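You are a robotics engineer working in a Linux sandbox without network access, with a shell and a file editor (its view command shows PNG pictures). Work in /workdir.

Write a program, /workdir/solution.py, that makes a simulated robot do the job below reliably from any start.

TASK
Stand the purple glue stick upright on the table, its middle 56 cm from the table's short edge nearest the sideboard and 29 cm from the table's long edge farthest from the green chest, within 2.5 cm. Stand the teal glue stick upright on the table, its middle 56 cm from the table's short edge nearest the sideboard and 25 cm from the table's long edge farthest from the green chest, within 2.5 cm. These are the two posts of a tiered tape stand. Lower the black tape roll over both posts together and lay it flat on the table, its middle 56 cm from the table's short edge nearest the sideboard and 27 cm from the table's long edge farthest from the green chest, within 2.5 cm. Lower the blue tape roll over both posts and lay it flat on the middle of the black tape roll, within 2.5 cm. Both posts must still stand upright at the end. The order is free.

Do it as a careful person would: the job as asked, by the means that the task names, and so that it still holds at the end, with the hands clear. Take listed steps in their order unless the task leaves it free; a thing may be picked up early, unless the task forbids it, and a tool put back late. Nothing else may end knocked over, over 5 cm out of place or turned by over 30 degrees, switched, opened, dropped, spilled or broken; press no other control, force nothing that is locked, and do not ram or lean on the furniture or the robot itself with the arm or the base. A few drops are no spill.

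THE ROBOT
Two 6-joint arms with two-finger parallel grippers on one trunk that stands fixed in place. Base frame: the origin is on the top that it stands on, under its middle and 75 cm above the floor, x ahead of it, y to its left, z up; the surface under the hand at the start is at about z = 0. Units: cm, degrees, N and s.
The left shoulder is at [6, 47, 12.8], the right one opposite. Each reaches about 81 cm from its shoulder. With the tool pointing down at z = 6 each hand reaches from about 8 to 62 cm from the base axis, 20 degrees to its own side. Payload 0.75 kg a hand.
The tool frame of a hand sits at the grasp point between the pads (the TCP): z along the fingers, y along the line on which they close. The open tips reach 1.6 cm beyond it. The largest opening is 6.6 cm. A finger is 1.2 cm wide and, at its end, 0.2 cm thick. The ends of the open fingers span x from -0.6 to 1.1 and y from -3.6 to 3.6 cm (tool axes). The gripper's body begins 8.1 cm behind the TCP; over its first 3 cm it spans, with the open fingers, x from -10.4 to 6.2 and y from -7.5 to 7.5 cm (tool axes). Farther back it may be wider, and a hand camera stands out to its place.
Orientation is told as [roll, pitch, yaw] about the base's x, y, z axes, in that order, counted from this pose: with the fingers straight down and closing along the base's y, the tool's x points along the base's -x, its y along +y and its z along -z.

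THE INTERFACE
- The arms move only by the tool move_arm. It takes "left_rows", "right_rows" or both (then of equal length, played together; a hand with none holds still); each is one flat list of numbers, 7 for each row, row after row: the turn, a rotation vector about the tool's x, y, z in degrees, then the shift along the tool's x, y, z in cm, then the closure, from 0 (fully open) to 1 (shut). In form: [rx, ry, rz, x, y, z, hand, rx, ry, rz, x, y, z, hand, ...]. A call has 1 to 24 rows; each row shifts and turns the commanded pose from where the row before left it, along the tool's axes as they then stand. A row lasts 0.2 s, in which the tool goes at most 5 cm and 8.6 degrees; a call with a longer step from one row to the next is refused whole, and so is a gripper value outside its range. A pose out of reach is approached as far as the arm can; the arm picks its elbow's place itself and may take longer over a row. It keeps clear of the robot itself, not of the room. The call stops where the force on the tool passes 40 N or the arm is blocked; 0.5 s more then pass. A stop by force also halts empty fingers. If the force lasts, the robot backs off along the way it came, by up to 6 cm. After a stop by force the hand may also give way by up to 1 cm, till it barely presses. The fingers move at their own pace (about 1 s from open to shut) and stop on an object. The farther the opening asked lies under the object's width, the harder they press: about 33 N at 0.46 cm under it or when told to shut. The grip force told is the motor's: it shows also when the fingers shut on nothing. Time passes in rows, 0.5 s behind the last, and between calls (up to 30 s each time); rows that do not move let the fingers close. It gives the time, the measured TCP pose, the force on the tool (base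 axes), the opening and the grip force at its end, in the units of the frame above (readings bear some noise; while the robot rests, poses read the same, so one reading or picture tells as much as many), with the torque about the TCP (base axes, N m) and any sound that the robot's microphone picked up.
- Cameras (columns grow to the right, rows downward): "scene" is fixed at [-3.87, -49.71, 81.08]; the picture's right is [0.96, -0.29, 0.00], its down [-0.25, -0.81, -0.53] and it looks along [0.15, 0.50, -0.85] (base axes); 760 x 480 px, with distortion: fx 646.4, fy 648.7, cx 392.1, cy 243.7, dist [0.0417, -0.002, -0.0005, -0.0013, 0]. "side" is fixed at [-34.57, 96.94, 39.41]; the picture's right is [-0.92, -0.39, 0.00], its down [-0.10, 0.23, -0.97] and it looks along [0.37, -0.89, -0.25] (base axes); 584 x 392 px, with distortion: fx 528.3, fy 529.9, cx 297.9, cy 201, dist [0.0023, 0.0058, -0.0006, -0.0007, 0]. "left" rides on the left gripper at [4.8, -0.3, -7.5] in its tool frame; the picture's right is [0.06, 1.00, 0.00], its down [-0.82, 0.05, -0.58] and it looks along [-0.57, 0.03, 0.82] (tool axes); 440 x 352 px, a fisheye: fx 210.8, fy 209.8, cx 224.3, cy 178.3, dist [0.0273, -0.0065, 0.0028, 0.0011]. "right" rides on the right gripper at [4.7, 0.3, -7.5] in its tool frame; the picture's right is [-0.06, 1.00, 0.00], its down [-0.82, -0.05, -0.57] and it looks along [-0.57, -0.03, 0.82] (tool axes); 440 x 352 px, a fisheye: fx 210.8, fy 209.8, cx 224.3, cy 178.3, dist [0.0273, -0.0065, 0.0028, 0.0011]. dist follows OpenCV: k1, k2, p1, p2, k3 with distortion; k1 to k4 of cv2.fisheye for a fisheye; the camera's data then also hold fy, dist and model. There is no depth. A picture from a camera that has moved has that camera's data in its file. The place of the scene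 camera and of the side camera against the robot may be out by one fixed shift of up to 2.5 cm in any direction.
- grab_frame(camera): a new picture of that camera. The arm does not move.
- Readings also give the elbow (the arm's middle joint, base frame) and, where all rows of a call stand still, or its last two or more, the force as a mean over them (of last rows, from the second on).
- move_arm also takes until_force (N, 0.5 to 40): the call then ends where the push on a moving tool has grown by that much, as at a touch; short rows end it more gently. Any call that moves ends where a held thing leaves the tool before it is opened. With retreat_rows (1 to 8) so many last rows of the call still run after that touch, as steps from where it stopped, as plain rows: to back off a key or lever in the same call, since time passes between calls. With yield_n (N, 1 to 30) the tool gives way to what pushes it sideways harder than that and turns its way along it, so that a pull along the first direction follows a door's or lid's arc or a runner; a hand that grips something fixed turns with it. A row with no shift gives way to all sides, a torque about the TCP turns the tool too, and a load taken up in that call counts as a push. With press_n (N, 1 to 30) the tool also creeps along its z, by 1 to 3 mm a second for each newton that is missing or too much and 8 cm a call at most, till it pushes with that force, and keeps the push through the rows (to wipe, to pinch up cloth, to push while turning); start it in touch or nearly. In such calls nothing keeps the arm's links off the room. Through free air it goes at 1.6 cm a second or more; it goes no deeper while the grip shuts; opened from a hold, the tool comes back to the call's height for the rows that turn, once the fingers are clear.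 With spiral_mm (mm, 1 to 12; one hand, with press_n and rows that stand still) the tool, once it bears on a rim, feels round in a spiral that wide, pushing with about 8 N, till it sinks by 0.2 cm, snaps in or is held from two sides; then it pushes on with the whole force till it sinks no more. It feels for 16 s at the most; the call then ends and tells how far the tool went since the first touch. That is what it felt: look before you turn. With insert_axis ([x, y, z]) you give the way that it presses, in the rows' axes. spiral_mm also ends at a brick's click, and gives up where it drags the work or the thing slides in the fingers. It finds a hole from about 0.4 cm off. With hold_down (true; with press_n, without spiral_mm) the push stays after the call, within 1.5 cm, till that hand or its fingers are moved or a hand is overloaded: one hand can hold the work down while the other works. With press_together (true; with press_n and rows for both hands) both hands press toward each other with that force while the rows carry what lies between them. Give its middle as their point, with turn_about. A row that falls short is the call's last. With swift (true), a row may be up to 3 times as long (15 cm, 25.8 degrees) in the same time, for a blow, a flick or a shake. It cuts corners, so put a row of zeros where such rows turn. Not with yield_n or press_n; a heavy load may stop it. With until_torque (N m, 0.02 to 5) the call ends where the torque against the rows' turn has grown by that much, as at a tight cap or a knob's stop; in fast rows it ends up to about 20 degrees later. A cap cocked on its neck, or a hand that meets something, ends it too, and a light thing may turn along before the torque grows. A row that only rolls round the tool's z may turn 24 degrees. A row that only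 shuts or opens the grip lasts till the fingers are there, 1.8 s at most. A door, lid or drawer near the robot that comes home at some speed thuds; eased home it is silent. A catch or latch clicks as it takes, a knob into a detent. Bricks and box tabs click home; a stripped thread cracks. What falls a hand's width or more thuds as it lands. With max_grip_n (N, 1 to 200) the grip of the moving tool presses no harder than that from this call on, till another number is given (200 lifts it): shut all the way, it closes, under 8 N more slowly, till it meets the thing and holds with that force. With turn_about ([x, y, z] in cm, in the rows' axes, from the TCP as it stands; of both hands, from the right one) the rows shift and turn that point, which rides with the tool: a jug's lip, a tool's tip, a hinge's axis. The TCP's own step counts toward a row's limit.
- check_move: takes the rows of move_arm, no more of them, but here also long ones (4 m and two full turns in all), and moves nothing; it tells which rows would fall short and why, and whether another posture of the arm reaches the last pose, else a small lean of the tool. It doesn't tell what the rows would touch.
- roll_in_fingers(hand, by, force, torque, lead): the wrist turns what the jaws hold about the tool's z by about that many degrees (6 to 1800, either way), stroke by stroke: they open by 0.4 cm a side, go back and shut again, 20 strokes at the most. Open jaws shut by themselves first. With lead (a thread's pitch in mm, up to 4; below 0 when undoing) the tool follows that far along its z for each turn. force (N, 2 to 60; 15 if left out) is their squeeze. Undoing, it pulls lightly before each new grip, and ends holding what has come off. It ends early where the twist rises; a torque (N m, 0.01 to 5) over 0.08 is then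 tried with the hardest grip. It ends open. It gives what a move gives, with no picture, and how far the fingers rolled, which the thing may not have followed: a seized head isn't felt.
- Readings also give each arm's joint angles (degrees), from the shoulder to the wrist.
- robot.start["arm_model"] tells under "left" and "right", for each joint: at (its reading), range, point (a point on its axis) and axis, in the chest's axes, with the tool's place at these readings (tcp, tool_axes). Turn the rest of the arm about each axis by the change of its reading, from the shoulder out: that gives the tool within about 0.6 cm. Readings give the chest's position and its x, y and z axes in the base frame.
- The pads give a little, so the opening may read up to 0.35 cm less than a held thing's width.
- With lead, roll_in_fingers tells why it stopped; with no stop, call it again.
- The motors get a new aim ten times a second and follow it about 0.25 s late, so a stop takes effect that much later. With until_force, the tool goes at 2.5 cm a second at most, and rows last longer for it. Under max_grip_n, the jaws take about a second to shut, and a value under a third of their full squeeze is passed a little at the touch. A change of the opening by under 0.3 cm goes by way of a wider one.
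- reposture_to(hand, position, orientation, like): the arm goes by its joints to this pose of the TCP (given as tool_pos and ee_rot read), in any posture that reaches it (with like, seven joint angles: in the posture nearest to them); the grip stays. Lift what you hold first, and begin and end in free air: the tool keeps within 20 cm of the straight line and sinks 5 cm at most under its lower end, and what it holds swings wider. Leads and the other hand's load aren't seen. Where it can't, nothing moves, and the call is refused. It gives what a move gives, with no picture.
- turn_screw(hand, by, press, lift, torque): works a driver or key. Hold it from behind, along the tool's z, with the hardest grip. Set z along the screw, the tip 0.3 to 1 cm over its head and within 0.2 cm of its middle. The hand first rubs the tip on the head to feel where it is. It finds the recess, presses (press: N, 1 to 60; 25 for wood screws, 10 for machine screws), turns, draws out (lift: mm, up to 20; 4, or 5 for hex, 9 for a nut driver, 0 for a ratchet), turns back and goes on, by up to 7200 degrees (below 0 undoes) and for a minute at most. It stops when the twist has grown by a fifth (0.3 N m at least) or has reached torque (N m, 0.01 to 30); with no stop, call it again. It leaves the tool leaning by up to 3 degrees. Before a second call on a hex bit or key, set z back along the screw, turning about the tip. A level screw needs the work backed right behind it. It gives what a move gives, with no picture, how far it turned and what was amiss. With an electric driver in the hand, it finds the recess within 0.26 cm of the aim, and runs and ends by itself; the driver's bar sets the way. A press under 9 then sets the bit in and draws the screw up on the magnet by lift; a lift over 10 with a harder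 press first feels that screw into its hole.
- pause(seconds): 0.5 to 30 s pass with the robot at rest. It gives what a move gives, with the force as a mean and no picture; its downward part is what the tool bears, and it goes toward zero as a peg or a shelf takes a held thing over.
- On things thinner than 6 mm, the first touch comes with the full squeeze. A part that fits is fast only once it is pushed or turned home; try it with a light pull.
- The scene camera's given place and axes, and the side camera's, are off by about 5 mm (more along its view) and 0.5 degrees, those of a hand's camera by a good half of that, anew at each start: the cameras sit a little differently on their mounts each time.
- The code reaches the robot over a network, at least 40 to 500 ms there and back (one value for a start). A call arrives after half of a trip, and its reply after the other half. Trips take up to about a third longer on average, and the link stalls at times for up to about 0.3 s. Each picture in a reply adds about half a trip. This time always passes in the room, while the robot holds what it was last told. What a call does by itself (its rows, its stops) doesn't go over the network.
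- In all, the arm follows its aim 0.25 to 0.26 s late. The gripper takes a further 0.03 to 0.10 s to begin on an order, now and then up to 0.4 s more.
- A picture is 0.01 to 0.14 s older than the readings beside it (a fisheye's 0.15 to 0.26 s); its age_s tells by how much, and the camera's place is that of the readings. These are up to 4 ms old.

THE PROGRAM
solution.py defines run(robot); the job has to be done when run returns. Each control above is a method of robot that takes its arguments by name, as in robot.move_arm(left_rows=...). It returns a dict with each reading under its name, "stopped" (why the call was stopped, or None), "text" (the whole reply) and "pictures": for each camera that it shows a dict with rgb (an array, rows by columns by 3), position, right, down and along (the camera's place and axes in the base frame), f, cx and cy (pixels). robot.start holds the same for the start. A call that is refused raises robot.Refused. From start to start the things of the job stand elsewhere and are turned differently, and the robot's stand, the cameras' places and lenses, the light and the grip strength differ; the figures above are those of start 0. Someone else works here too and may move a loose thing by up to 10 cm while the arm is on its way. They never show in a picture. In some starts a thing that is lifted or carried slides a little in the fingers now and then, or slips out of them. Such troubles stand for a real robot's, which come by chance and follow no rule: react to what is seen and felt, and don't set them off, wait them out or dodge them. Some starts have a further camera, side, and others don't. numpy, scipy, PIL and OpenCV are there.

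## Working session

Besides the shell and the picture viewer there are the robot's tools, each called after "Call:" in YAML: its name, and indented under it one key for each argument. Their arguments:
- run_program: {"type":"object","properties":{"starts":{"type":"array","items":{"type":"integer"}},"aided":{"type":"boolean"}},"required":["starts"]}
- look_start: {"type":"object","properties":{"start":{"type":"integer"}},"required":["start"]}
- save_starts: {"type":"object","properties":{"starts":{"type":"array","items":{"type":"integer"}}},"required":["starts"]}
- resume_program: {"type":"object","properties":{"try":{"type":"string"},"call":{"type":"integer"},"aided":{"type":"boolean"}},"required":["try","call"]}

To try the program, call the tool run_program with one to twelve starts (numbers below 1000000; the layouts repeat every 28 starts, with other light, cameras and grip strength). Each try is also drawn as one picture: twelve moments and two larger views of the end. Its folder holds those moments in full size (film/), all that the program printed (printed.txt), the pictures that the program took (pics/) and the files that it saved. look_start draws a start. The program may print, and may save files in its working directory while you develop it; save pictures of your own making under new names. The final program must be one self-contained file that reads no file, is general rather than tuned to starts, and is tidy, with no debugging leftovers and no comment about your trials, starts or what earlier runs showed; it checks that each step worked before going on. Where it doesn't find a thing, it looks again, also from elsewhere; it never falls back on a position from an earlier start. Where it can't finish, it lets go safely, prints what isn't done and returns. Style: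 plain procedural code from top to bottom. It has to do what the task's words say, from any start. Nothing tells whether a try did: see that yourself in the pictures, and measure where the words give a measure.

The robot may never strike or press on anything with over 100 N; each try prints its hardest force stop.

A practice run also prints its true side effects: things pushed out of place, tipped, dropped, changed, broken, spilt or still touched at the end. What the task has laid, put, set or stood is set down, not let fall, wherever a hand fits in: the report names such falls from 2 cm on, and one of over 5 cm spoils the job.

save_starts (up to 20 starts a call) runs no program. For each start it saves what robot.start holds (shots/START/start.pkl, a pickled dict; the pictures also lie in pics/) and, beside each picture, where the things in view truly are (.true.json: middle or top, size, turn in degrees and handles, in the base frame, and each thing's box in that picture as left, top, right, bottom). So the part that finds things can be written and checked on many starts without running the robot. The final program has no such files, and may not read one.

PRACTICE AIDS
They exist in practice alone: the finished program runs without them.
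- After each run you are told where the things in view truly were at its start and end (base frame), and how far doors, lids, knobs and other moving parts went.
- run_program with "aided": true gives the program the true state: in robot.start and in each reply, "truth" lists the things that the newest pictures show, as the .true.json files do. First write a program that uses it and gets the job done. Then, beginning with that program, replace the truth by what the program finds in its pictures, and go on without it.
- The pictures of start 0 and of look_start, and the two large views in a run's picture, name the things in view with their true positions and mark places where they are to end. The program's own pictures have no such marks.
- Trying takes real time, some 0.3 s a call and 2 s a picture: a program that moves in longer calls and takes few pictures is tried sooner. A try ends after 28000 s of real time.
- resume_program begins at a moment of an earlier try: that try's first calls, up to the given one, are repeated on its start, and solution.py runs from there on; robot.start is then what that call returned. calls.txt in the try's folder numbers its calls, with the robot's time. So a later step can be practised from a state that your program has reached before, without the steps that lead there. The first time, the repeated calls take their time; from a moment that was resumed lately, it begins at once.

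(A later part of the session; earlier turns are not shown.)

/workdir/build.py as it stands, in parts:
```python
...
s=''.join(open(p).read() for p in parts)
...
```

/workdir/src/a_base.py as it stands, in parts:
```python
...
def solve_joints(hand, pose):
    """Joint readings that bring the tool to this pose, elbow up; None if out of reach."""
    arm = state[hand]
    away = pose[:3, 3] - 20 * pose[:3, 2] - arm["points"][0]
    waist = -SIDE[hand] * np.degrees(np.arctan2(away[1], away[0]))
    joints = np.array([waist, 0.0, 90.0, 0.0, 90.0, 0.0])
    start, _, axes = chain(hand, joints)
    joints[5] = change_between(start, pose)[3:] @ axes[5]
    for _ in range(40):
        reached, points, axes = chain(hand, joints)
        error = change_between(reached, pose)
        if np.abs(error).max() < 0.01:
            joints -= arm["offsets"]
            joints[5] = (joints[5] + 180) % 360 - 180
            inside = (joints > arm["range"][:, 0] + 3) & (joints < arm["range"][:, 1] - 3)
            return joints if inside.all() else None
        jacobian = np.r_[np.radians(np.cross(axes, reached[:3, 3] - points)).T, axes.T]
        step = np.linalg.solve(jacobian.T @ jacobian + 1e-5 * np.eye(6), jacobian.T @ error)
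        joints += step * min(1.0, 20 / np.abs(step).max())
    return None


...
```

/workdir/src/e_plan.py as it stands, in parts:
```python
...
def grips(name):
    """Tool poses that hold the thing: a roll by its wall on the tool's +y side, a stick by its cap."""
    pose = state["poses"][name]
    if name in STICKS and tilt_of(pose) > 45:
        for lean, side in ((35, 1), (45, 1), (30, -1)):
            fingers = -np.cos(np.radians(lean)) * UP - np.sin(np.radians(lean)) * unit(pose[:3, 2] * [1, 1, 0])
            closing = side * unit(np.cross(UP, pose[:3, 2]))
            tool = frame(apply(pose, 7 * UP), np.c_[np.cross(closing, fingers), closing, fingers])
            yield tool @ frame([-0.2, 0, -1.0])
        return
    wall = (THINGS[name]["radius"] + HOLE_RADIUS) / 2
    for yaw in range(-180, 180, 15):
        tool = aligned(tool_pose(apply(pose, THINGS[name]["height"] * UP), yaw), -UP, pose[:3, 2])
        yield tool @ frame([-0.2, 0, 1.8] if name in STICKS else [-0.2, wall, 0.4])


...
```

View /workdir/tmp/b.png

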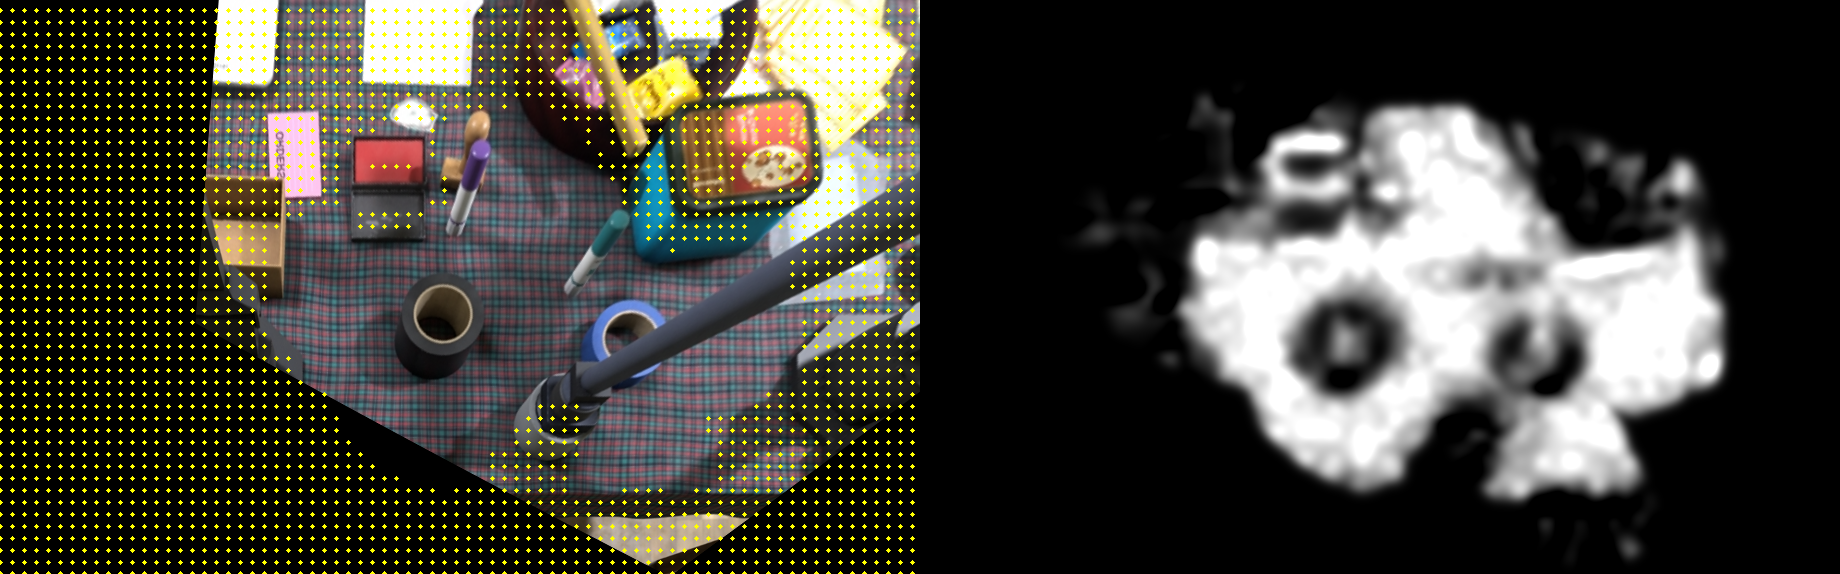

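```bash
cd /workdir && cat > ed.py <<'E'
def sub(path,old,new,n=1):
    path='src/'+path;s=open(path).read(); assert s.count(old)==n,(path,old,s.count(old)); open(path,'w').write(s.replace(old,new))
E
python3 - <<'E'
from ed import sub
sub('e_plan.py','((35, 1), (45, 1), (30, -1))','((35, 1), (45, 1), (30, -1), (15, -1))')
sub('c_calib.py','< 0.25]','< 0.4]')
sub('a_base.py','return joints if inside.all() else None','return joints if inside.all() and joints[4] > 15 else None')
E
python3 build.py
```

```text
(no output)
```

Call:
run_program:
  starts: [0,3,9,14]
  aided: true

```text
start 0: the program ran to its end; ended at 665 s after 492 calls; force stops 0; side effects: none; picture: runs/008_start0/film.png
truly, at the start (base frame, cm): glue stick middle [27.4, -10.5, 4.9], turned -53.0 degrees; work table top [32.6, 14.2, 0.0], turned 90.0 degrees; glue stick middle [17.5, 2.4, 4.9], turned 29.0 degrees; duct tape middle [12.7, -27.5, 2.4], turned -147.0 degrees; masking tape middle [2.7, 17.8, 1.3], turned -69.0 degrees; wooden stick middle [48.8, 2.1, 7.0], turned 158.0 degrees; fruit bread pack middle [46.9, 2.7, 3.0], turned -135.0 degrees; rubber stamp middle [37.0, -13.0, 3.9], turned 100.0 degrees; tub lid middle [32.0, 21.8, 7.4], turned 83.0 degrees; cake pack middle [46.1, 14.7, 3.1], turned 150.0 degrees; ice cream tub middle [32.0, 21.8, 3.8], turned 83.0 degrees; wooden bowl middle [54.0, 9.8, 3.1], turned 90.0 degrees; wafer pack middle [54.8, 8.0, 2.0], turned 155.0 degrees; drink sachet middle [55.9, 18.6, 4.8], turned 89.0 degrees; drink sachet middle [56.0, 18.8, 3.9], turned 86.0 degrees; ink pad middle [35.0, -24.0, 0.8], turned 90.0 degrees
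truly, at the end (base frame, cm): glue stick middle [18.4, -6.6, 4.9], turned -53.0 degrees; work table top [32.6, 14.2, 0.0], turned 90.0 degrees; glue stick middle [15.4, -6.6, 4.9], turned 26.0 degrees; duct tape middle [17.0, -5.4, 2.4], turned -135.0 degrees; masking tape middle [16.6, -5.5, 6.1], turned -61.0 degrees; clear plastic bag middle [31.7, 41.4, 0.8], its own corners [[38.5, 31.3, 0.0], [40.5, 50.2, 0.0], [19.9, 50.8, 0.2], [18.2, 34.5, 0.2]], 100% lying open; packing box middle [26.0, -49.0, 2.5], turned 92.0 degrees; plain paper slip middle [31.7, 41.8, 0.1], its own corners [[38.2, 35.3, 0.1], [39.8, 46.2, 0.1], [25.1, 48.3, 0.1], [23.6, 37.4, 0.1]], 100% lying open; plain paper slip middle [32.8, 41.6, 0.1], its own corners [[39.0, 34.8, 0.1], [41.1, 45.6, 0.1], [26.6, 48.4, 0.1], [24.5, 37.6, 0.1]], 100% lying open; plain paper slip middle [30.6, 42.0, 0.0], its own corners [[37.5, 35.9, 0.0], [38.4, 46.8, 0.1], [23.7, 48.1, 0.0], [22.7, 37.2, 0.0]], 100% lying open; index card middle [41.0, -38.0, 0.1], turned 178.0 degrees; water dish middle [23.5, 60.0, 1.6], turned 90.0 degrees; pressed-flat bag blank middle [50.4, 41.1, 1.2], its own corners [[60.0, 39.8, 1.7], [47.6, 50.3, 1.0], [40.9, 42.5, 0.5], [53.3, 31.9, 1.1]], 100% lying open; tub lid middle [32.0, 21.8, 7.4], turned 83.0 degrees; pressed-flat bag blank middle [52.6, 40.8, 1.5], its own corners [[61.8, 37.9, 1.9], [51.3, 50.4, 1.5], [43.5, 43.8, 0.9], [53.9, 31.3, 1.4]], 100% lying open; top blank of the fanned pile middle [54.8, 42.6, 1.9], its own corners [[62.2, 37.6, 2.1], [53.7, 49.8, 1.9], [54.2, 51.8, 2.0], [63.4, 38.4, 2.2]], 52% lying open
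truly, parts that move: kitchen scale tare button slides from 0 (shut) to 2 (open) mm: -0 at the start, -0 to -0 on the way, -0 at the end
Looking again: stopped in row 3 (right hand): the held thing left the tool
Looking again: the teal glue stick isn't where it was
The tape stand is built.

start 3: the program ran to its end; ended at 1049 s after 749 calls; force stops 0; side effects: none; picture: runs/008_start3/film.png
truly, at the start (base frame, cm): glue stick middle [10.5, -18.0, 4.9], turned 146.0 degrees; work table top [32.6, 14.2, 0.0], turned 90.0 degrees; glue stick middle [28.5, 0.2, 4.9], turned -171.0 degrees; duct tape middle [15.4, -29.9, 2.4], turned 42.0 degrees; masking tape middle [14.8, 10.7, 1.3], turned 96.0 degrees; rubber stamp middle [37.0, -13.0, 3.9], turned 100.0 degrees; packing box middle [26.0, -49.0, 2.5], turned 92.0 degrees; wooden stick middle [48.8, 2.1, 7.0], turned 158.0 degrees; index card middle [41.0, -38.0, 0.1], turned 178.0 degrees; fruit bread pack middle [46.9, 2.7, 3.0], turned -135.0 degrees; tub lid middle [32.0, 21.8, 7.4], turned 83.0 degrees; ice cream tub middle [32.0, 21.8, 3.8], turned 83.0 degrees; cake pack middle [46.1, 14.7, 3.1], turned 150.0 degrees; ink pad middle [35.0, -24.0, 0.8], turned 90.0 degrees; wooden bowl middle [54.0, 9.8, 3.1], turned 90.0 degrees; wafer pack middle [54.8, 8.0, 2.0], turned 155.0 degrees
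truly, at the end (base frame, cm): glue stick middle [18.4, -6.6, 4.9], turned 102.0 degrees; work table top [32.6, 14.2, 0.0], turned 90.0 degrees; glue stick middle [15.3, -6.6, 4.9], turned -172.0 degrees; duct tape middle [17.0, -5.4, 2.4], turned 75.0 degrees; masking tape middle [16.8, -5.4, 6.1], turned 105.0 degrees; clear plastic bag middle [31.7, 41.4, 0.8], its own corners [[38.5, 31.2, 0.0], [40.5, 50.2, 0.0], [20.0, 50.7, 0.2], [18.3, 34.5, 0.2]], 100% lying open; packing box middle [26.0, -49.0, 2.5], turned 92.0 degrees; plain paper slip middle [31.7, 41.8, 0.1], its own corners [[38.3, 35.3, 0.1], [39.8, 46.2, 0.1], [25.1, 48.3, 0.1], [23.6, 37.4, 0.1]], 100% lying open; plain paper slip middle [32.8, 41.6, 0.1], its own corners [[39.0, 34.8, 0.1], [41.1, 45.6, 0.1], [26.6, 48.4, 0.1], [24.5, 37.6, 0.1]], 100% lying open; plain paper slip middle [30.6, 42.0, 0.0], its own corners [[37.5, 35.9, 0.0], [38.4, 46.8, 0.1], [23.7, 48.1, 0.0], [22.7, 37.2, 0.0]], 100% lying open; water dish middle [23.5, 60.0, 1.6], turned 90.0 degrees; index card middle [41.0, -38.0, 0.1], turned 178.0 degrees; tub lid middle [32.0, 21.8, 7.4], turned 83.0 degrees; pressed-flat bag blank middle [50.5, 41.1, 1.2], its own corners [[60.0, 39.7, 1.7], [47.6, 50.3, 1.0], [40.9, 42.4, 0.5], [53.3, 31.9, 1.1]], 100% lying open; pressed-flat bag blank middle [52.6, 40.8, 1.5], its own corners [[61.8, 37.9, 1.9], [51.3, 50.4, 1.5], [43.5, 43.8, 0.9], [53.9, 31.3, 1.4]], 100% lying open; top blank of the fanned pile middle [54.8, 42.6, 1.9], its own corners [[62.3, 37.5, 2.1], [53.8, 49.8, 1.9], [54.2, 51.8, 2.0], [63.4, 38.3, 2.2]], 52% lying open
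truly, parts that move: kitchen scale tare button slides from 0 (shut) to 2 (open) mm: -0 at the start, -0 to -0 on the way, -0 at the end
Looking again: the blue tape roll isn't where it was
Looking again: the teal glue stick isn't where it was
Looking again: the blue tape roll isn't where it was
Looking again: stopped in row 1 (right hand): the held thing left the tool
Looking again: the teal glue stick isn't where it was
Looking again: stopped in row 3 (left hand): the held thing left the tool
The tape stand is built.

start 9: the program ran to its end; ended at 847 s after 604 calls; force stops 0; side effects: none; picture: runs/008_start9/film.png
truly, at the start (base frame, cm): glue stick middle [31.7, -14.7, 4.9], turned 59.0 degrees; work table top [32.6, 9.2, 0.0], turned 90.0 degrees; glue stick middle [24.0, -9.2, 4.9], turned -59.0 degrees; duct tape middle [6.1, -27.4, 2.4], turned 64.0 degrees; masking tape middle [7.4, 14.0, 1.3], turned 114.0 degrees; index card middle [41.0, -43.0, 0.1], turned 178.0 degrees; ink pad middle [35.0, -29.0, 0.8], turned 90.0 degrees; clear plastic bag middle [31.7, 36.4, 0.8], its own corners [[38.5, 26.2, 0.0], [40.5, 45.2, 0.0], [20.0, 45.7, 0.2], [18.3, 29.5, 0.2]], 100% lying open; top bag of the finished pile middle [49.8, 59.2, 2.1], its own corners [[56.4, 52.5, 1.8], [53.2, 68.5, 2.2], [43.1, 66.4, 2.2], [46.3, 50.5, 1.7]], 100% lying open; plain paper slip middle [32.8, 36.6, 0.1], its own corners [[39.0, 29.8, 0.1], [41.1, 40.6, 0.1], [26.6, 43.4, 0.1], [24.5, 32.6, 0.1]], 100% lying open; second bag of the finished pile middle [49.9, 59.8, 2.0], its own corners [[56.6, 53.2, 1.7], [53.3, 69.1, 2.1], [43.2, 67.0, 2.1], [46.5, 51.1, 1.6]], 100% lying open; plain paper slip middle [31.7, 36.8, 0.1], its own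 corners [[38.3, 30.3, 0.1], [39.8, 41.2, 0.1], [25.1, 43.3, 0.1], [23.6, 32.4, 0.1]], 100% lying open; pressed-flat bag blank middle [50.5, 36.1, 1.2], its own corners [[60.0, 34.7, 1.7], [47.6, 45.3, 1.0], [40.9, 37.4, 0.5], [53.3, 26.9, 1.1]], 100% lying open; plain paper slip middle [30.6, 37.0, 0.0], its own corners [[37.5, 30.9, 0.0], [38.4, 41.8, 0.1], [23.7, 43.1, 0.0], [22.7, 32.2, 0.0]], 100% lying open; pressed-flat bag blank middle [52.6, 35.8, 1.5], its own corners [[61.8, 32.9, 1.9], [51.3, 45.4, 1.5], [43.5, 38.8, 0.9], [53.9, 26.3, 1.4]], 100% lying open; top blank of the fanned pile middle [54.8, 37.6, 1.9], its own corners [[62.3, 32.5, 2.1], [53.8, 44.8, 1.9], [54.2, 46.8, 2.0], [63.4, 33.3, 2.2]], 52% lying open
truly, at the end (base frame, cm): glue stick middle [18.4, -11.6, 4.9], turned 59.0 degrees; work table top [32.6, 9.2, 0.0], turned 90.0 degrees; glue stick middle [15.3, -11.6, 4.9], turned -59.0 degrees; duct tape middle [16.8, -10.4, 2.4], turned 75.0 degrees; masking tape middle [16.9, -10.6, 6.1], turned 108.0 degrees; water dish middle [23.5, 55.0, 1.6], turned 90.0 degrees; packing box middle [26.0, -54.0, 2.5], turned 92.0 degrees; clear plastic bag middle [31.7, 36.4, 0.8], its own corners [[38.5, 26.2, 0.0], [40.5, 45.2, 0.0], [20.0, 45.7, 0.2], [18.3, 29.5, 0.2]], 100% lying open; plain paper slip middle [30.6, 37.0, 0.0], its own corners [[37.5, 30.9, 0.0], [38.4, 41.8, 0.1], [23.7, 43.1, 0.0], [22.7, 32.2, 0.0]], 100% lying open; index card middle [41.0, -43.0, 0.1], turned 178.0 degrees; plain paper slip middle [31.7, 36.8, 0.1], its own corners [[38.3, 30.3, 0.1], [39.8, 41.2, 0.1], [25.1, 43.3, 0.1], [23.6, 32.4, 0.1]], 100% lying open; plain paper slip middle [32.8, 36.6, 0.1], its own corners [[39.0, 29.8, 0.1], [41.1, 40.6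, 0.1], [26.6, 43.4, 0.1], [24.5, 32.6, 0.1]], 100% lying open; ink pad middle [35.0, -29.0, 0.8], turned 90.0 degrees; stapler arm middle [38.0, 70.1, 4.1], turned to -0.0 degrees (shut 0.0, open 9.0); top bag of the finished pile middle [49.8, 59.2, 2.1], its own corners [[56.4, 52.5, 1.8], [53.2, 68.5, 2.2], [43.1, 66.4, 2.2], [46.3, 50.5, 1.7]], 100% lying open; pressed-flat bag blank middle [50.5, 36.1, 1.2], its own corners [[60.0, 34.7, 1.7], [47.6, 45.3, 1.0], [40.9, 37.4, 0.5], [53.3, 26.9, 1.1]], 100% lying open
truly, parts that move: stapler arm turns from 0 (shut) to 9 (open) degrees: -0 at the start, -0 to -0 on the way, -0 at the end; kitchen scale tare button slides from 0 (shut) to 2 (open) mm: -0 at the start, -0 to -0 on the way, -0 at the end
Looking again: the teal glue stick isn't where it was
Looking again: the black tape roll isn't where it was
Looking again: the teal glue stick isn't where it was
Looking again: the teal glue stick isn't where it was
Looking again: the teal glue stick isn't where it was
Looking again: the teal glue stick isn't where it was
The tape stand is built.

start 14: the program ran to its end; ended at 620 s after 461 calls; force stops 0; side effects: none; picture: runs/008_start14/film.png
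truly, at the start (base frame, cm): glue stick middle [18.7, -18.9, 4.9], turned 118.0 degrees; work table top [32.6, 9.2, 0.0], turned 90.0 degrees; glue stick middle [13.4, -0.4, 4.9], turned -110.0 degrees; duct tape middle [19.5, -34.3, 2.4], turned 79.0 degrees; masking tape middle [2.3, 14.0, 1.3], turned -110.0 degrees; clear plastic bag middle [31.7, 36.4, 0.8], its own corners [[38.5, 26.2, 0.0], [40.5, 45.2, 0.0], [20.0, 45.7, 0.2], [18.3, 29.5, 0.2]], 100% lying open; plain paper slip middle [32.8, 36.6, 0.1], its own corners [[39.0, 29.8, 0.1], [41.1, 40.6, 0.1], [26.6, 43.4, 0.1], [24.5, 32.6, 0.1]], 100% lying open; plain paper slip middle [31.7, 36.8, 0.1], its own corners [[38.3, 30.3, 0.1], [39.8, 41.2, 0.1], [25.1, 43.3, 0.1], [23.6, 32.4, 0.1]], 100% lying open; top bag of the finished pile middle [49.8, 59.2, 2.1], its own corners [[56.4, 52.5, 1.8], [53.2, 68.5, 2.2], [43.1, 66.4, 2.2], [46.3, 50.5, 1.7]], 100% lying open; plain paper slip middle [30.6, 37.0, 0.0], its own corners [[37.5, 30.9, 0.0], [38.4, 41.8, 0.1], [23.7, 43.1, 0.0], [22.7, 32.2, 0.0]], 100% lying open; pressed-flat bag blank middle [50.5, 36.1, 1.2], its own corners [[60.0, 34.7, 1.7], [47.6, 45.3, 1.0], [40.9, 37.4, 0.5], [53.3, 26.9, 1.1]], 100% lying open; second bag of the finished pile middle [49.9, 59.8, 2.0], its own corners [[56.6, 53.2, 1.7], [53.3, 69.1, 2.1], [43.2, 67.0, 2.1], [46.5, 51.1, 1.6]], 100% lying open; pressed-flat bag blank middle [52.6, 35.8, 1.5], its own corners [[61.8, 32.9, 1.9], [51.3, 45.4, 1.5], [43.5, 38.8, 0.9], [53.9, 26.3, 1.4]], 100% lying open; top blank of the fanned pile middle [54.8, 37.6, 1.9], its own corners [[62.3, 32.5, 2.1], [53.8, 44.8, 1.9], [54.2, 46.8, 2.0], [63.4, 33.3, 2.2]], 52% lying open; water dish middle [23.5, 55.0, 1.6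], turned 90.0 degrees; pressed-flat bag blank middle [55.2, 37.3, 1.8], its own corners [[64.3, 33.9, 2.0], [54.5, 46.9, 1.8], [46.2, 40.7, 1.3], [56.0, 27.7, 1.6]], 100% lying open
truly, at the end (base frame, cm): glue stick middle [18.5, -11.3, 4.9], turned 118.0 degrees; work table top [32.6, 9.2, 0.0], turned 90.0 degrees; glue stick middle [15.4, -11.2, 4.9], turned -109.0 degrees; duct tape middle [17.2, -10.1, 2.4], turned 76.0 degrees; masking tape middle [16.9, -10.1, 6.1], turned -106.0 degrees; water dish middle [23.5, 55.0, 1.6], turned 90.0 degrees; packing box middle [26.0, -54.0, 2.5], turned 92.0 degrees; clear plastic bag middle [31.7, 36.4, 0.8], its own corners [[38.5, 26.2, 0.0], [40.5, 45.2, 0.0], [20.0, 45.7, 0.2], [18.3, 29.5, 0.2]], 100% lying open; index card middle [41.0, -43.0, 0.1], turned 178.0 degrees; plain paper slip middle [31.7, 36.8, 0.1], its own corners [[38.3, 30.3, 0.1], [39.8, 41.2, 0.1], [25.1, 43.3, 0.1], [23.6, 32.4, 0.1]], 100% lying open; plain paper slip middle [30.6, 37.0, 0.0], its own corners [[37.5, 30.9, 0.0], [38.4, 41.8, 0.1], [23.7, 43.1, 0.0], [22.7, 32.2, 0.0]], 100% lying open; plain paper slip middle [32.8, 36.6, 0.1], its own corners [[39.0, 29.8, 0.1], [41.1, 40.6, 0.1], [26.6, 43.4, 0.1], [24.5, 32.6, 0.1]], 100% lying open; stapler arm middle [38.0, 70.1, 4.1], turned to -0.0 degrees (shut 0.0, open 9.0); top bag of the finished pile middle [49.8, 59.2, 2.1], its own corners [[56.4, 52.5, 1.8], [53.2, 68.5, 2.2], [43.1, 66.4, 2.2], [46.3, 50.5, 1.7]], 100% lying open; ink pad middle [35.0, -29.0, 0.8], turned 90.0 degrees; second bag of the finished pile middle [49.9, 59.8, 2.0], its own corners [[56.6, 53.2, 1.7], [53.3, 69.1, 2.1], [43.2, 67.0, 2.1], [46.5, 51.1, 1.6]], 100% lying open
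truly, parts that move: stapler arm turns from 0 (shut) to 9 (open) degrees: -0 at the start, -0 to -0 on the way, -0 at the end; kitchen scale tare button slides from 0 (shut) to 2 (open) mm: -0 at the start, -0 to -0 on the way, -0 at the end
Looking again: the black tape roll isn't where it was
Looking again: the purple glue stick isn't where it was
Looking again: the blue tape roll isn't where it was
Looking again: the purple glue stick isn't where it was
The tape stand is built.
```

```bash
cd /workdir; cat > ev.sh <<'E'
#!/bin/bash
# key events of a run
for d in "$@"; do echo "## $d"; grep -v "creep\|settle\|look \|guess\|refined\|calibrate\|mount\|corner" runs/$d/notes.txt | grep -B${B:-2} -A${A:-0} "TROUBLE\|SOUND\|Traceback" | sed -e 's/| time_s.*//' -e 's/  */ /g' | cut -c1-190; done
E
chmod +x ev.sh; ./ev.sh 008_start0 008_start3 008_start9 008_start14
```

```text
## 008_start0
[122 t=168.4] held black [ 0.22 -4.76 4.22] [-0. 0. -1.] world [ 12.17 -27.49 -0.01] [0. 0. 1.] q 0.83 opening 1.93
[124 t=170.1] STOPPED stopped in row 3 (right hand): the held thing left the tool; the commanded pose is now the measured one 
[128 t=175.4] TROUBLE stopped in row 3 (right hand): the held thing left the tool
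--
[349 t=465.9] plan teal right cost 1.25 grip [15.23 -6.61 7.91] [ 5.8 -0.05 0. ] end [15.27 -6.6 7.9 ] [0. 0. 0.]
[354 t=475.5] confirm teal [15. -5.77 0.06] moved 0.06 q 0.44
[355 t=476.8] TROUBLE the teal glue stick isn't where it was
## 008_start3
[160 t=210.6] truth ('m', 7.3, 11.6, 1.3, 0)
[160 t=210.6] confirm blue [14.97 10.61 0. ] moved 0. q 0.
[165 t=215.9] TROUBLE the blue tape roll isn't where it was
--
[342 t=457.6] plan teal right cost 1.06 grip [15.79 -6.72 7.9 ] [4.95 0.03 0. ] end [15.95 -6.67 7.9 ] [-0. -0. 0.]
[347 t=467.7] confirm teal [15.53 -5.93 0.04] moved 0.12 q 0.45
[348 t=469.3] TROUBLE the teal glue stick isn't where it was
--
[432 t=584.0] confirm blue [ 17.88 -23.51 0. ] moved 0.09 q 0.49
[435 t=586.4] confirm blue [ 17.86 -23.49 0. ] moved 0.03 q 0.32
[441 t=593.8] TROUBLE the blue tape roll isn't where it was
--
[484 t=662.8] held blue [ 0.02 -4.68 1.91] [-0. 0. -1.] world [ 18.13 -23.55 0.2 ] [-0. 0. 1.] q 0.92 opening 1.64
[487 t=665.6] STOPPED stopped in row 1 (right hand): the held thing left the tool; the commanded pose is now the measured one 
[491 t=671.0] TROUBLE stopped in row 1 (right hand): the held thing left the tool
--
[559 t=768.2] plan teal right cost 1.32 grip [15.78 -6.62 7.87] [-5.49 1.41 0. ] end [15.91 -6.7 7.9 ] [0. 0. 0.]
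[564 t=778.4] confirm teal [15.3 -7.51 0.03] moved 0.15 q 0.42
[565 t=779.8] TROUBLE the teal glue stick isn't where it was
--
[605 t=849.2] held black [ 0.28 -4.63 4. ] [-0.01 -0. -1. ] world [32.73 -1.91 0.06] [ 0. -0. 1.] q 0.84 opening 1.7
[608 t=851.9] STOPPED stopped in row 3 (left hand): the held thing left the tool; the commanded pose is now the measured one 
[610 t=855.5] TROUBLE stopped in row 3 (left hand): the held thing left the tool
## 008_start9
[130 t=172.4] confirm purple [ 18.94 -11.74 0. ] moved 0.03 q 0.8
[130 t=172.4] confirm teal [ 15.9 -11.86 0. ] moved 0.12 q 0.43
[150 t=193.7] TROUBLE the teal glue stick isn't where it was
--
[184 t=258.7] truth ('d', 11.7, -28.0, 2.4, 0)
[184 t=258.7] confirm black [ 6.73 -27.4 0. ] moved 0.16 q 0.3
[188 t=263.1] TROUBLE the black tape roll isn't where it was
--
[237 t=341.4] confirm purple [ 18.95 -11.8 0. ] moved 0.08 q 0.77
[237 t=341.4] confirm teal [ 15.9 -11.77 0. ] moved 0. q 0.
[256 t=362.1] TROUBLE the teal glue stick isn't where it was
--
[305 t=438.2] confirm purple [ 18.96 -11.74 0. ] moved 0.04 q 0.65
[305 t=438.2] confirm teal [ 15.83 -11.89 0. ] moved 0.12 q 0.33
[325 t=459.0] TROUBLE the teal glue stick isn't where it was
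--
[373 t=536.1] confirm purple [ 18.96 -11.76 0. ] moved 0.05 q 0.8
[373 t=536.1] confirm teal [ 15.89 -11.75 0. ] moved 0. q 0.
[392 t=556.9] TROUBLE the teal glue stick isn't where it was
--
[442 t=631.4] confirm purple [ 18.91 -11.83 0. ] moved 0.13 q 0.59
[442 t=631.4] confirm teal [ 15.9 -11.77 0. ] moved 0. q 0.
[462 t=652.8] TROUBLE the teal glue stick isn't where it was
## 008_start14
[115 t=150.5] confirm black [ 19.46 -34.15 0. ] moved 0.09 q 0.58
[119 t=153.8] confirm black [ 19.49 -34.32 -0. ] moved 0.17 q 0.33
[123 t=159.0] TROUBLE the black tape roll isn't where it was
--
[223 t=284.6] confirm purple [ 18.48 -11.41 -0. ] moved 0.13 q 0.37
[224 t=285.8] detour [np.float64(7.657896915222761), np.float64(5.688448646341243), np.float64(3.7954982115889315), np.float64(1.948696641656488), np.float64(0.6421868743165726), np.float64(
[246 t=308.1] TROUBLE the purple glue stick isn't where it was
--
[281 t=370.0] truth ('m', 7.6, 14.1, 1.3, 0)
[281 t=370.0] confirm blue [ 1.27 14.68 0. ] moved 0.87 q 0.07
[286 t=375.8] TROUBLE the blue tape roll isn't where it was
--
[340 t=458.2] confirm purple [ 18.51 -11.26 -0. ] moved 0. q 0.
[341 t=459.6] detour [np.float64(7.756234998120144), np.float64(6.098127129701812), np.float64(4.66976455047233), np.float64(3.546230207544152), np.float64(2.4058428883326544), np.float64(1.
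[363 t=481.1] TROUBLE the purple glue stick isn't where it was
```

```bash
cd /workdir && f(){ grep -v "settle\|look \|calibrate\|mount\|corner" runs/$1/notes.txt | awk -v a=$2 -v b=$3 '{n=substr($1,2)+0} n>=a&&n<=b' | sed -e 's/| time_s.*//' -e 's/  */ /g' -e 's/ t=[0-9.]*//' | cut -c1-170; }; f 008_start0 121 150 | grep -v "refined\|guess"| head -24; echo ....; f 008_start0 300 356 | grep -v creep; echo; f 008_start3 484 515 | grep -v creep | head -30
```

```text
[122] held black [ 0.22 -4.76 4.22] [-0. 0. -1.] world [ 12.17 -27.49 -0.01] [0. 0. 1.] q 0.83 opening 1.93
[123] creep 6.46 [-0.02 0.12 -0.17 -0.18 -0.02 0.11] [-0.4, 2.5, -9.7]
[124] STOPPED stopped in row 3 (right hand): the held thing left the tool; the commanded pose is now the measured one 
[125] creep 9.56 [-0.15 -0.3 -1.05 -1.5 0.39 0.13] [1.1, 1.2, -9.8]
[126] creep 9.56 [-0.06 -0.09 0.05 0. -0.16 -0.21] [0.9, 2.2, -9.4]
[127] creep 11.24 [-0.09 -0. 0.08 0.01 -0.11 -0.21] [0.0, 2.0, -7.4]
[128] creep 12.92 [0.05 0.09 0.16 0.15 0.15 0.39] [1.6, 2.2, -8.6]
[128] TROUBLE stopped in row 3 (right hand): the held thing left the tool
[132] truth ('d', 13.1, -27.8, 2.4, 0)
[132] survey 1
....
[307] truth ('m', 16.1, -23.3, 1.3, 0)
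[307] confirm blue [ 15.58 -23.32 0. ] moved 0.24 q 1.
[307] ==== step teal [15.07 -6.6 -0. ]
[307] plan black left cost 5.35 grip [16.8 -0.7 4.4] [0. 0. 0.] end [13.9 19.38 4.4 ] [0. 0. 0.]
[312] confirm black [16.6 -5.5 0. ] moved 0.02 q 0.97
[316] confirm black [16.62 -5.5 0. ] moved 0.02 q 0.93
[320] confirm black [16.6 -5.51 -0. ] moved 0.02 q 0.94
[322] truth ('d', 17.0, -5.1, 2.4, 0)
[322] held black [ 0.14 -4.51 3.9 ] [-0.01 0.01 -1. ] world [16.52 -5.19 0.01] [0.01 0.01 1. ] q 0.94 opening 1.7
[329] truth ('d', 17.1, -5.2, 14.4, 0)
[329] held black [ 0.1 -4.5 3.86] [-0. 0.01 -1. ] world [16.7 -5.3 11.87] [0. 0.01 1. ] q 0.79 opening 1.7
[331] truth ('d', 13.8, 14.3, 14.8, 2)
[331] held black [ 0.11 -4.5 3.93] [-0.01 0.01 -1. ] world [13.69 13.83 12.39] [-0. 0.04 1. ] q 0.91 opening 1.7
[341] truth ('d', 13.7, 14.8, 3.5, 1)
[341] held black [ 0.1 -4.46 3.9 ] [-0. 0. -1.] world [13.53 14.69 1.18] [-0. -0.01 1. ] q 0.92 opening 1.7
[349] truth ('d', 13.9, 14.7, 2.4, 0)
[349] confirm black [13.61 14.55 0. ] moved 0.05 q 0.97
[349] ==== step teal [15.07 -6.6 -0. ]
[349] plan teal right cost 1.25 grip [15.23 -6.61 7.91] [ 5.8 -0.05 0. ] end [15.27 -6.6 7.9 ] [0. 0. 0.]
[354] confirm teal [15. -5.77 0.06] moved 0.06 q 0.44
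[355] TROUBLE the teal glue stick isn't where it was

[484] truth ('m', 17.9, -23.5, 1.3, 0)
[484] held blue [ 0.02 -4.68 1.91] [-0. 0. -1.] world [ 18.13 -23.55 0.2 ] [-0. 0. 1.] q 0.92 opening 1.64
[487] STOPPED stopped in row 1 (right hand): the held thing left the tool; the commanded pose is now the measured one 
[491] TROUBLE stopped in row 1 (right hand): the held thing left the tool
[495] truth ('m', 17.6, -23.1, 1.3, 0)
[495] survey 5
```

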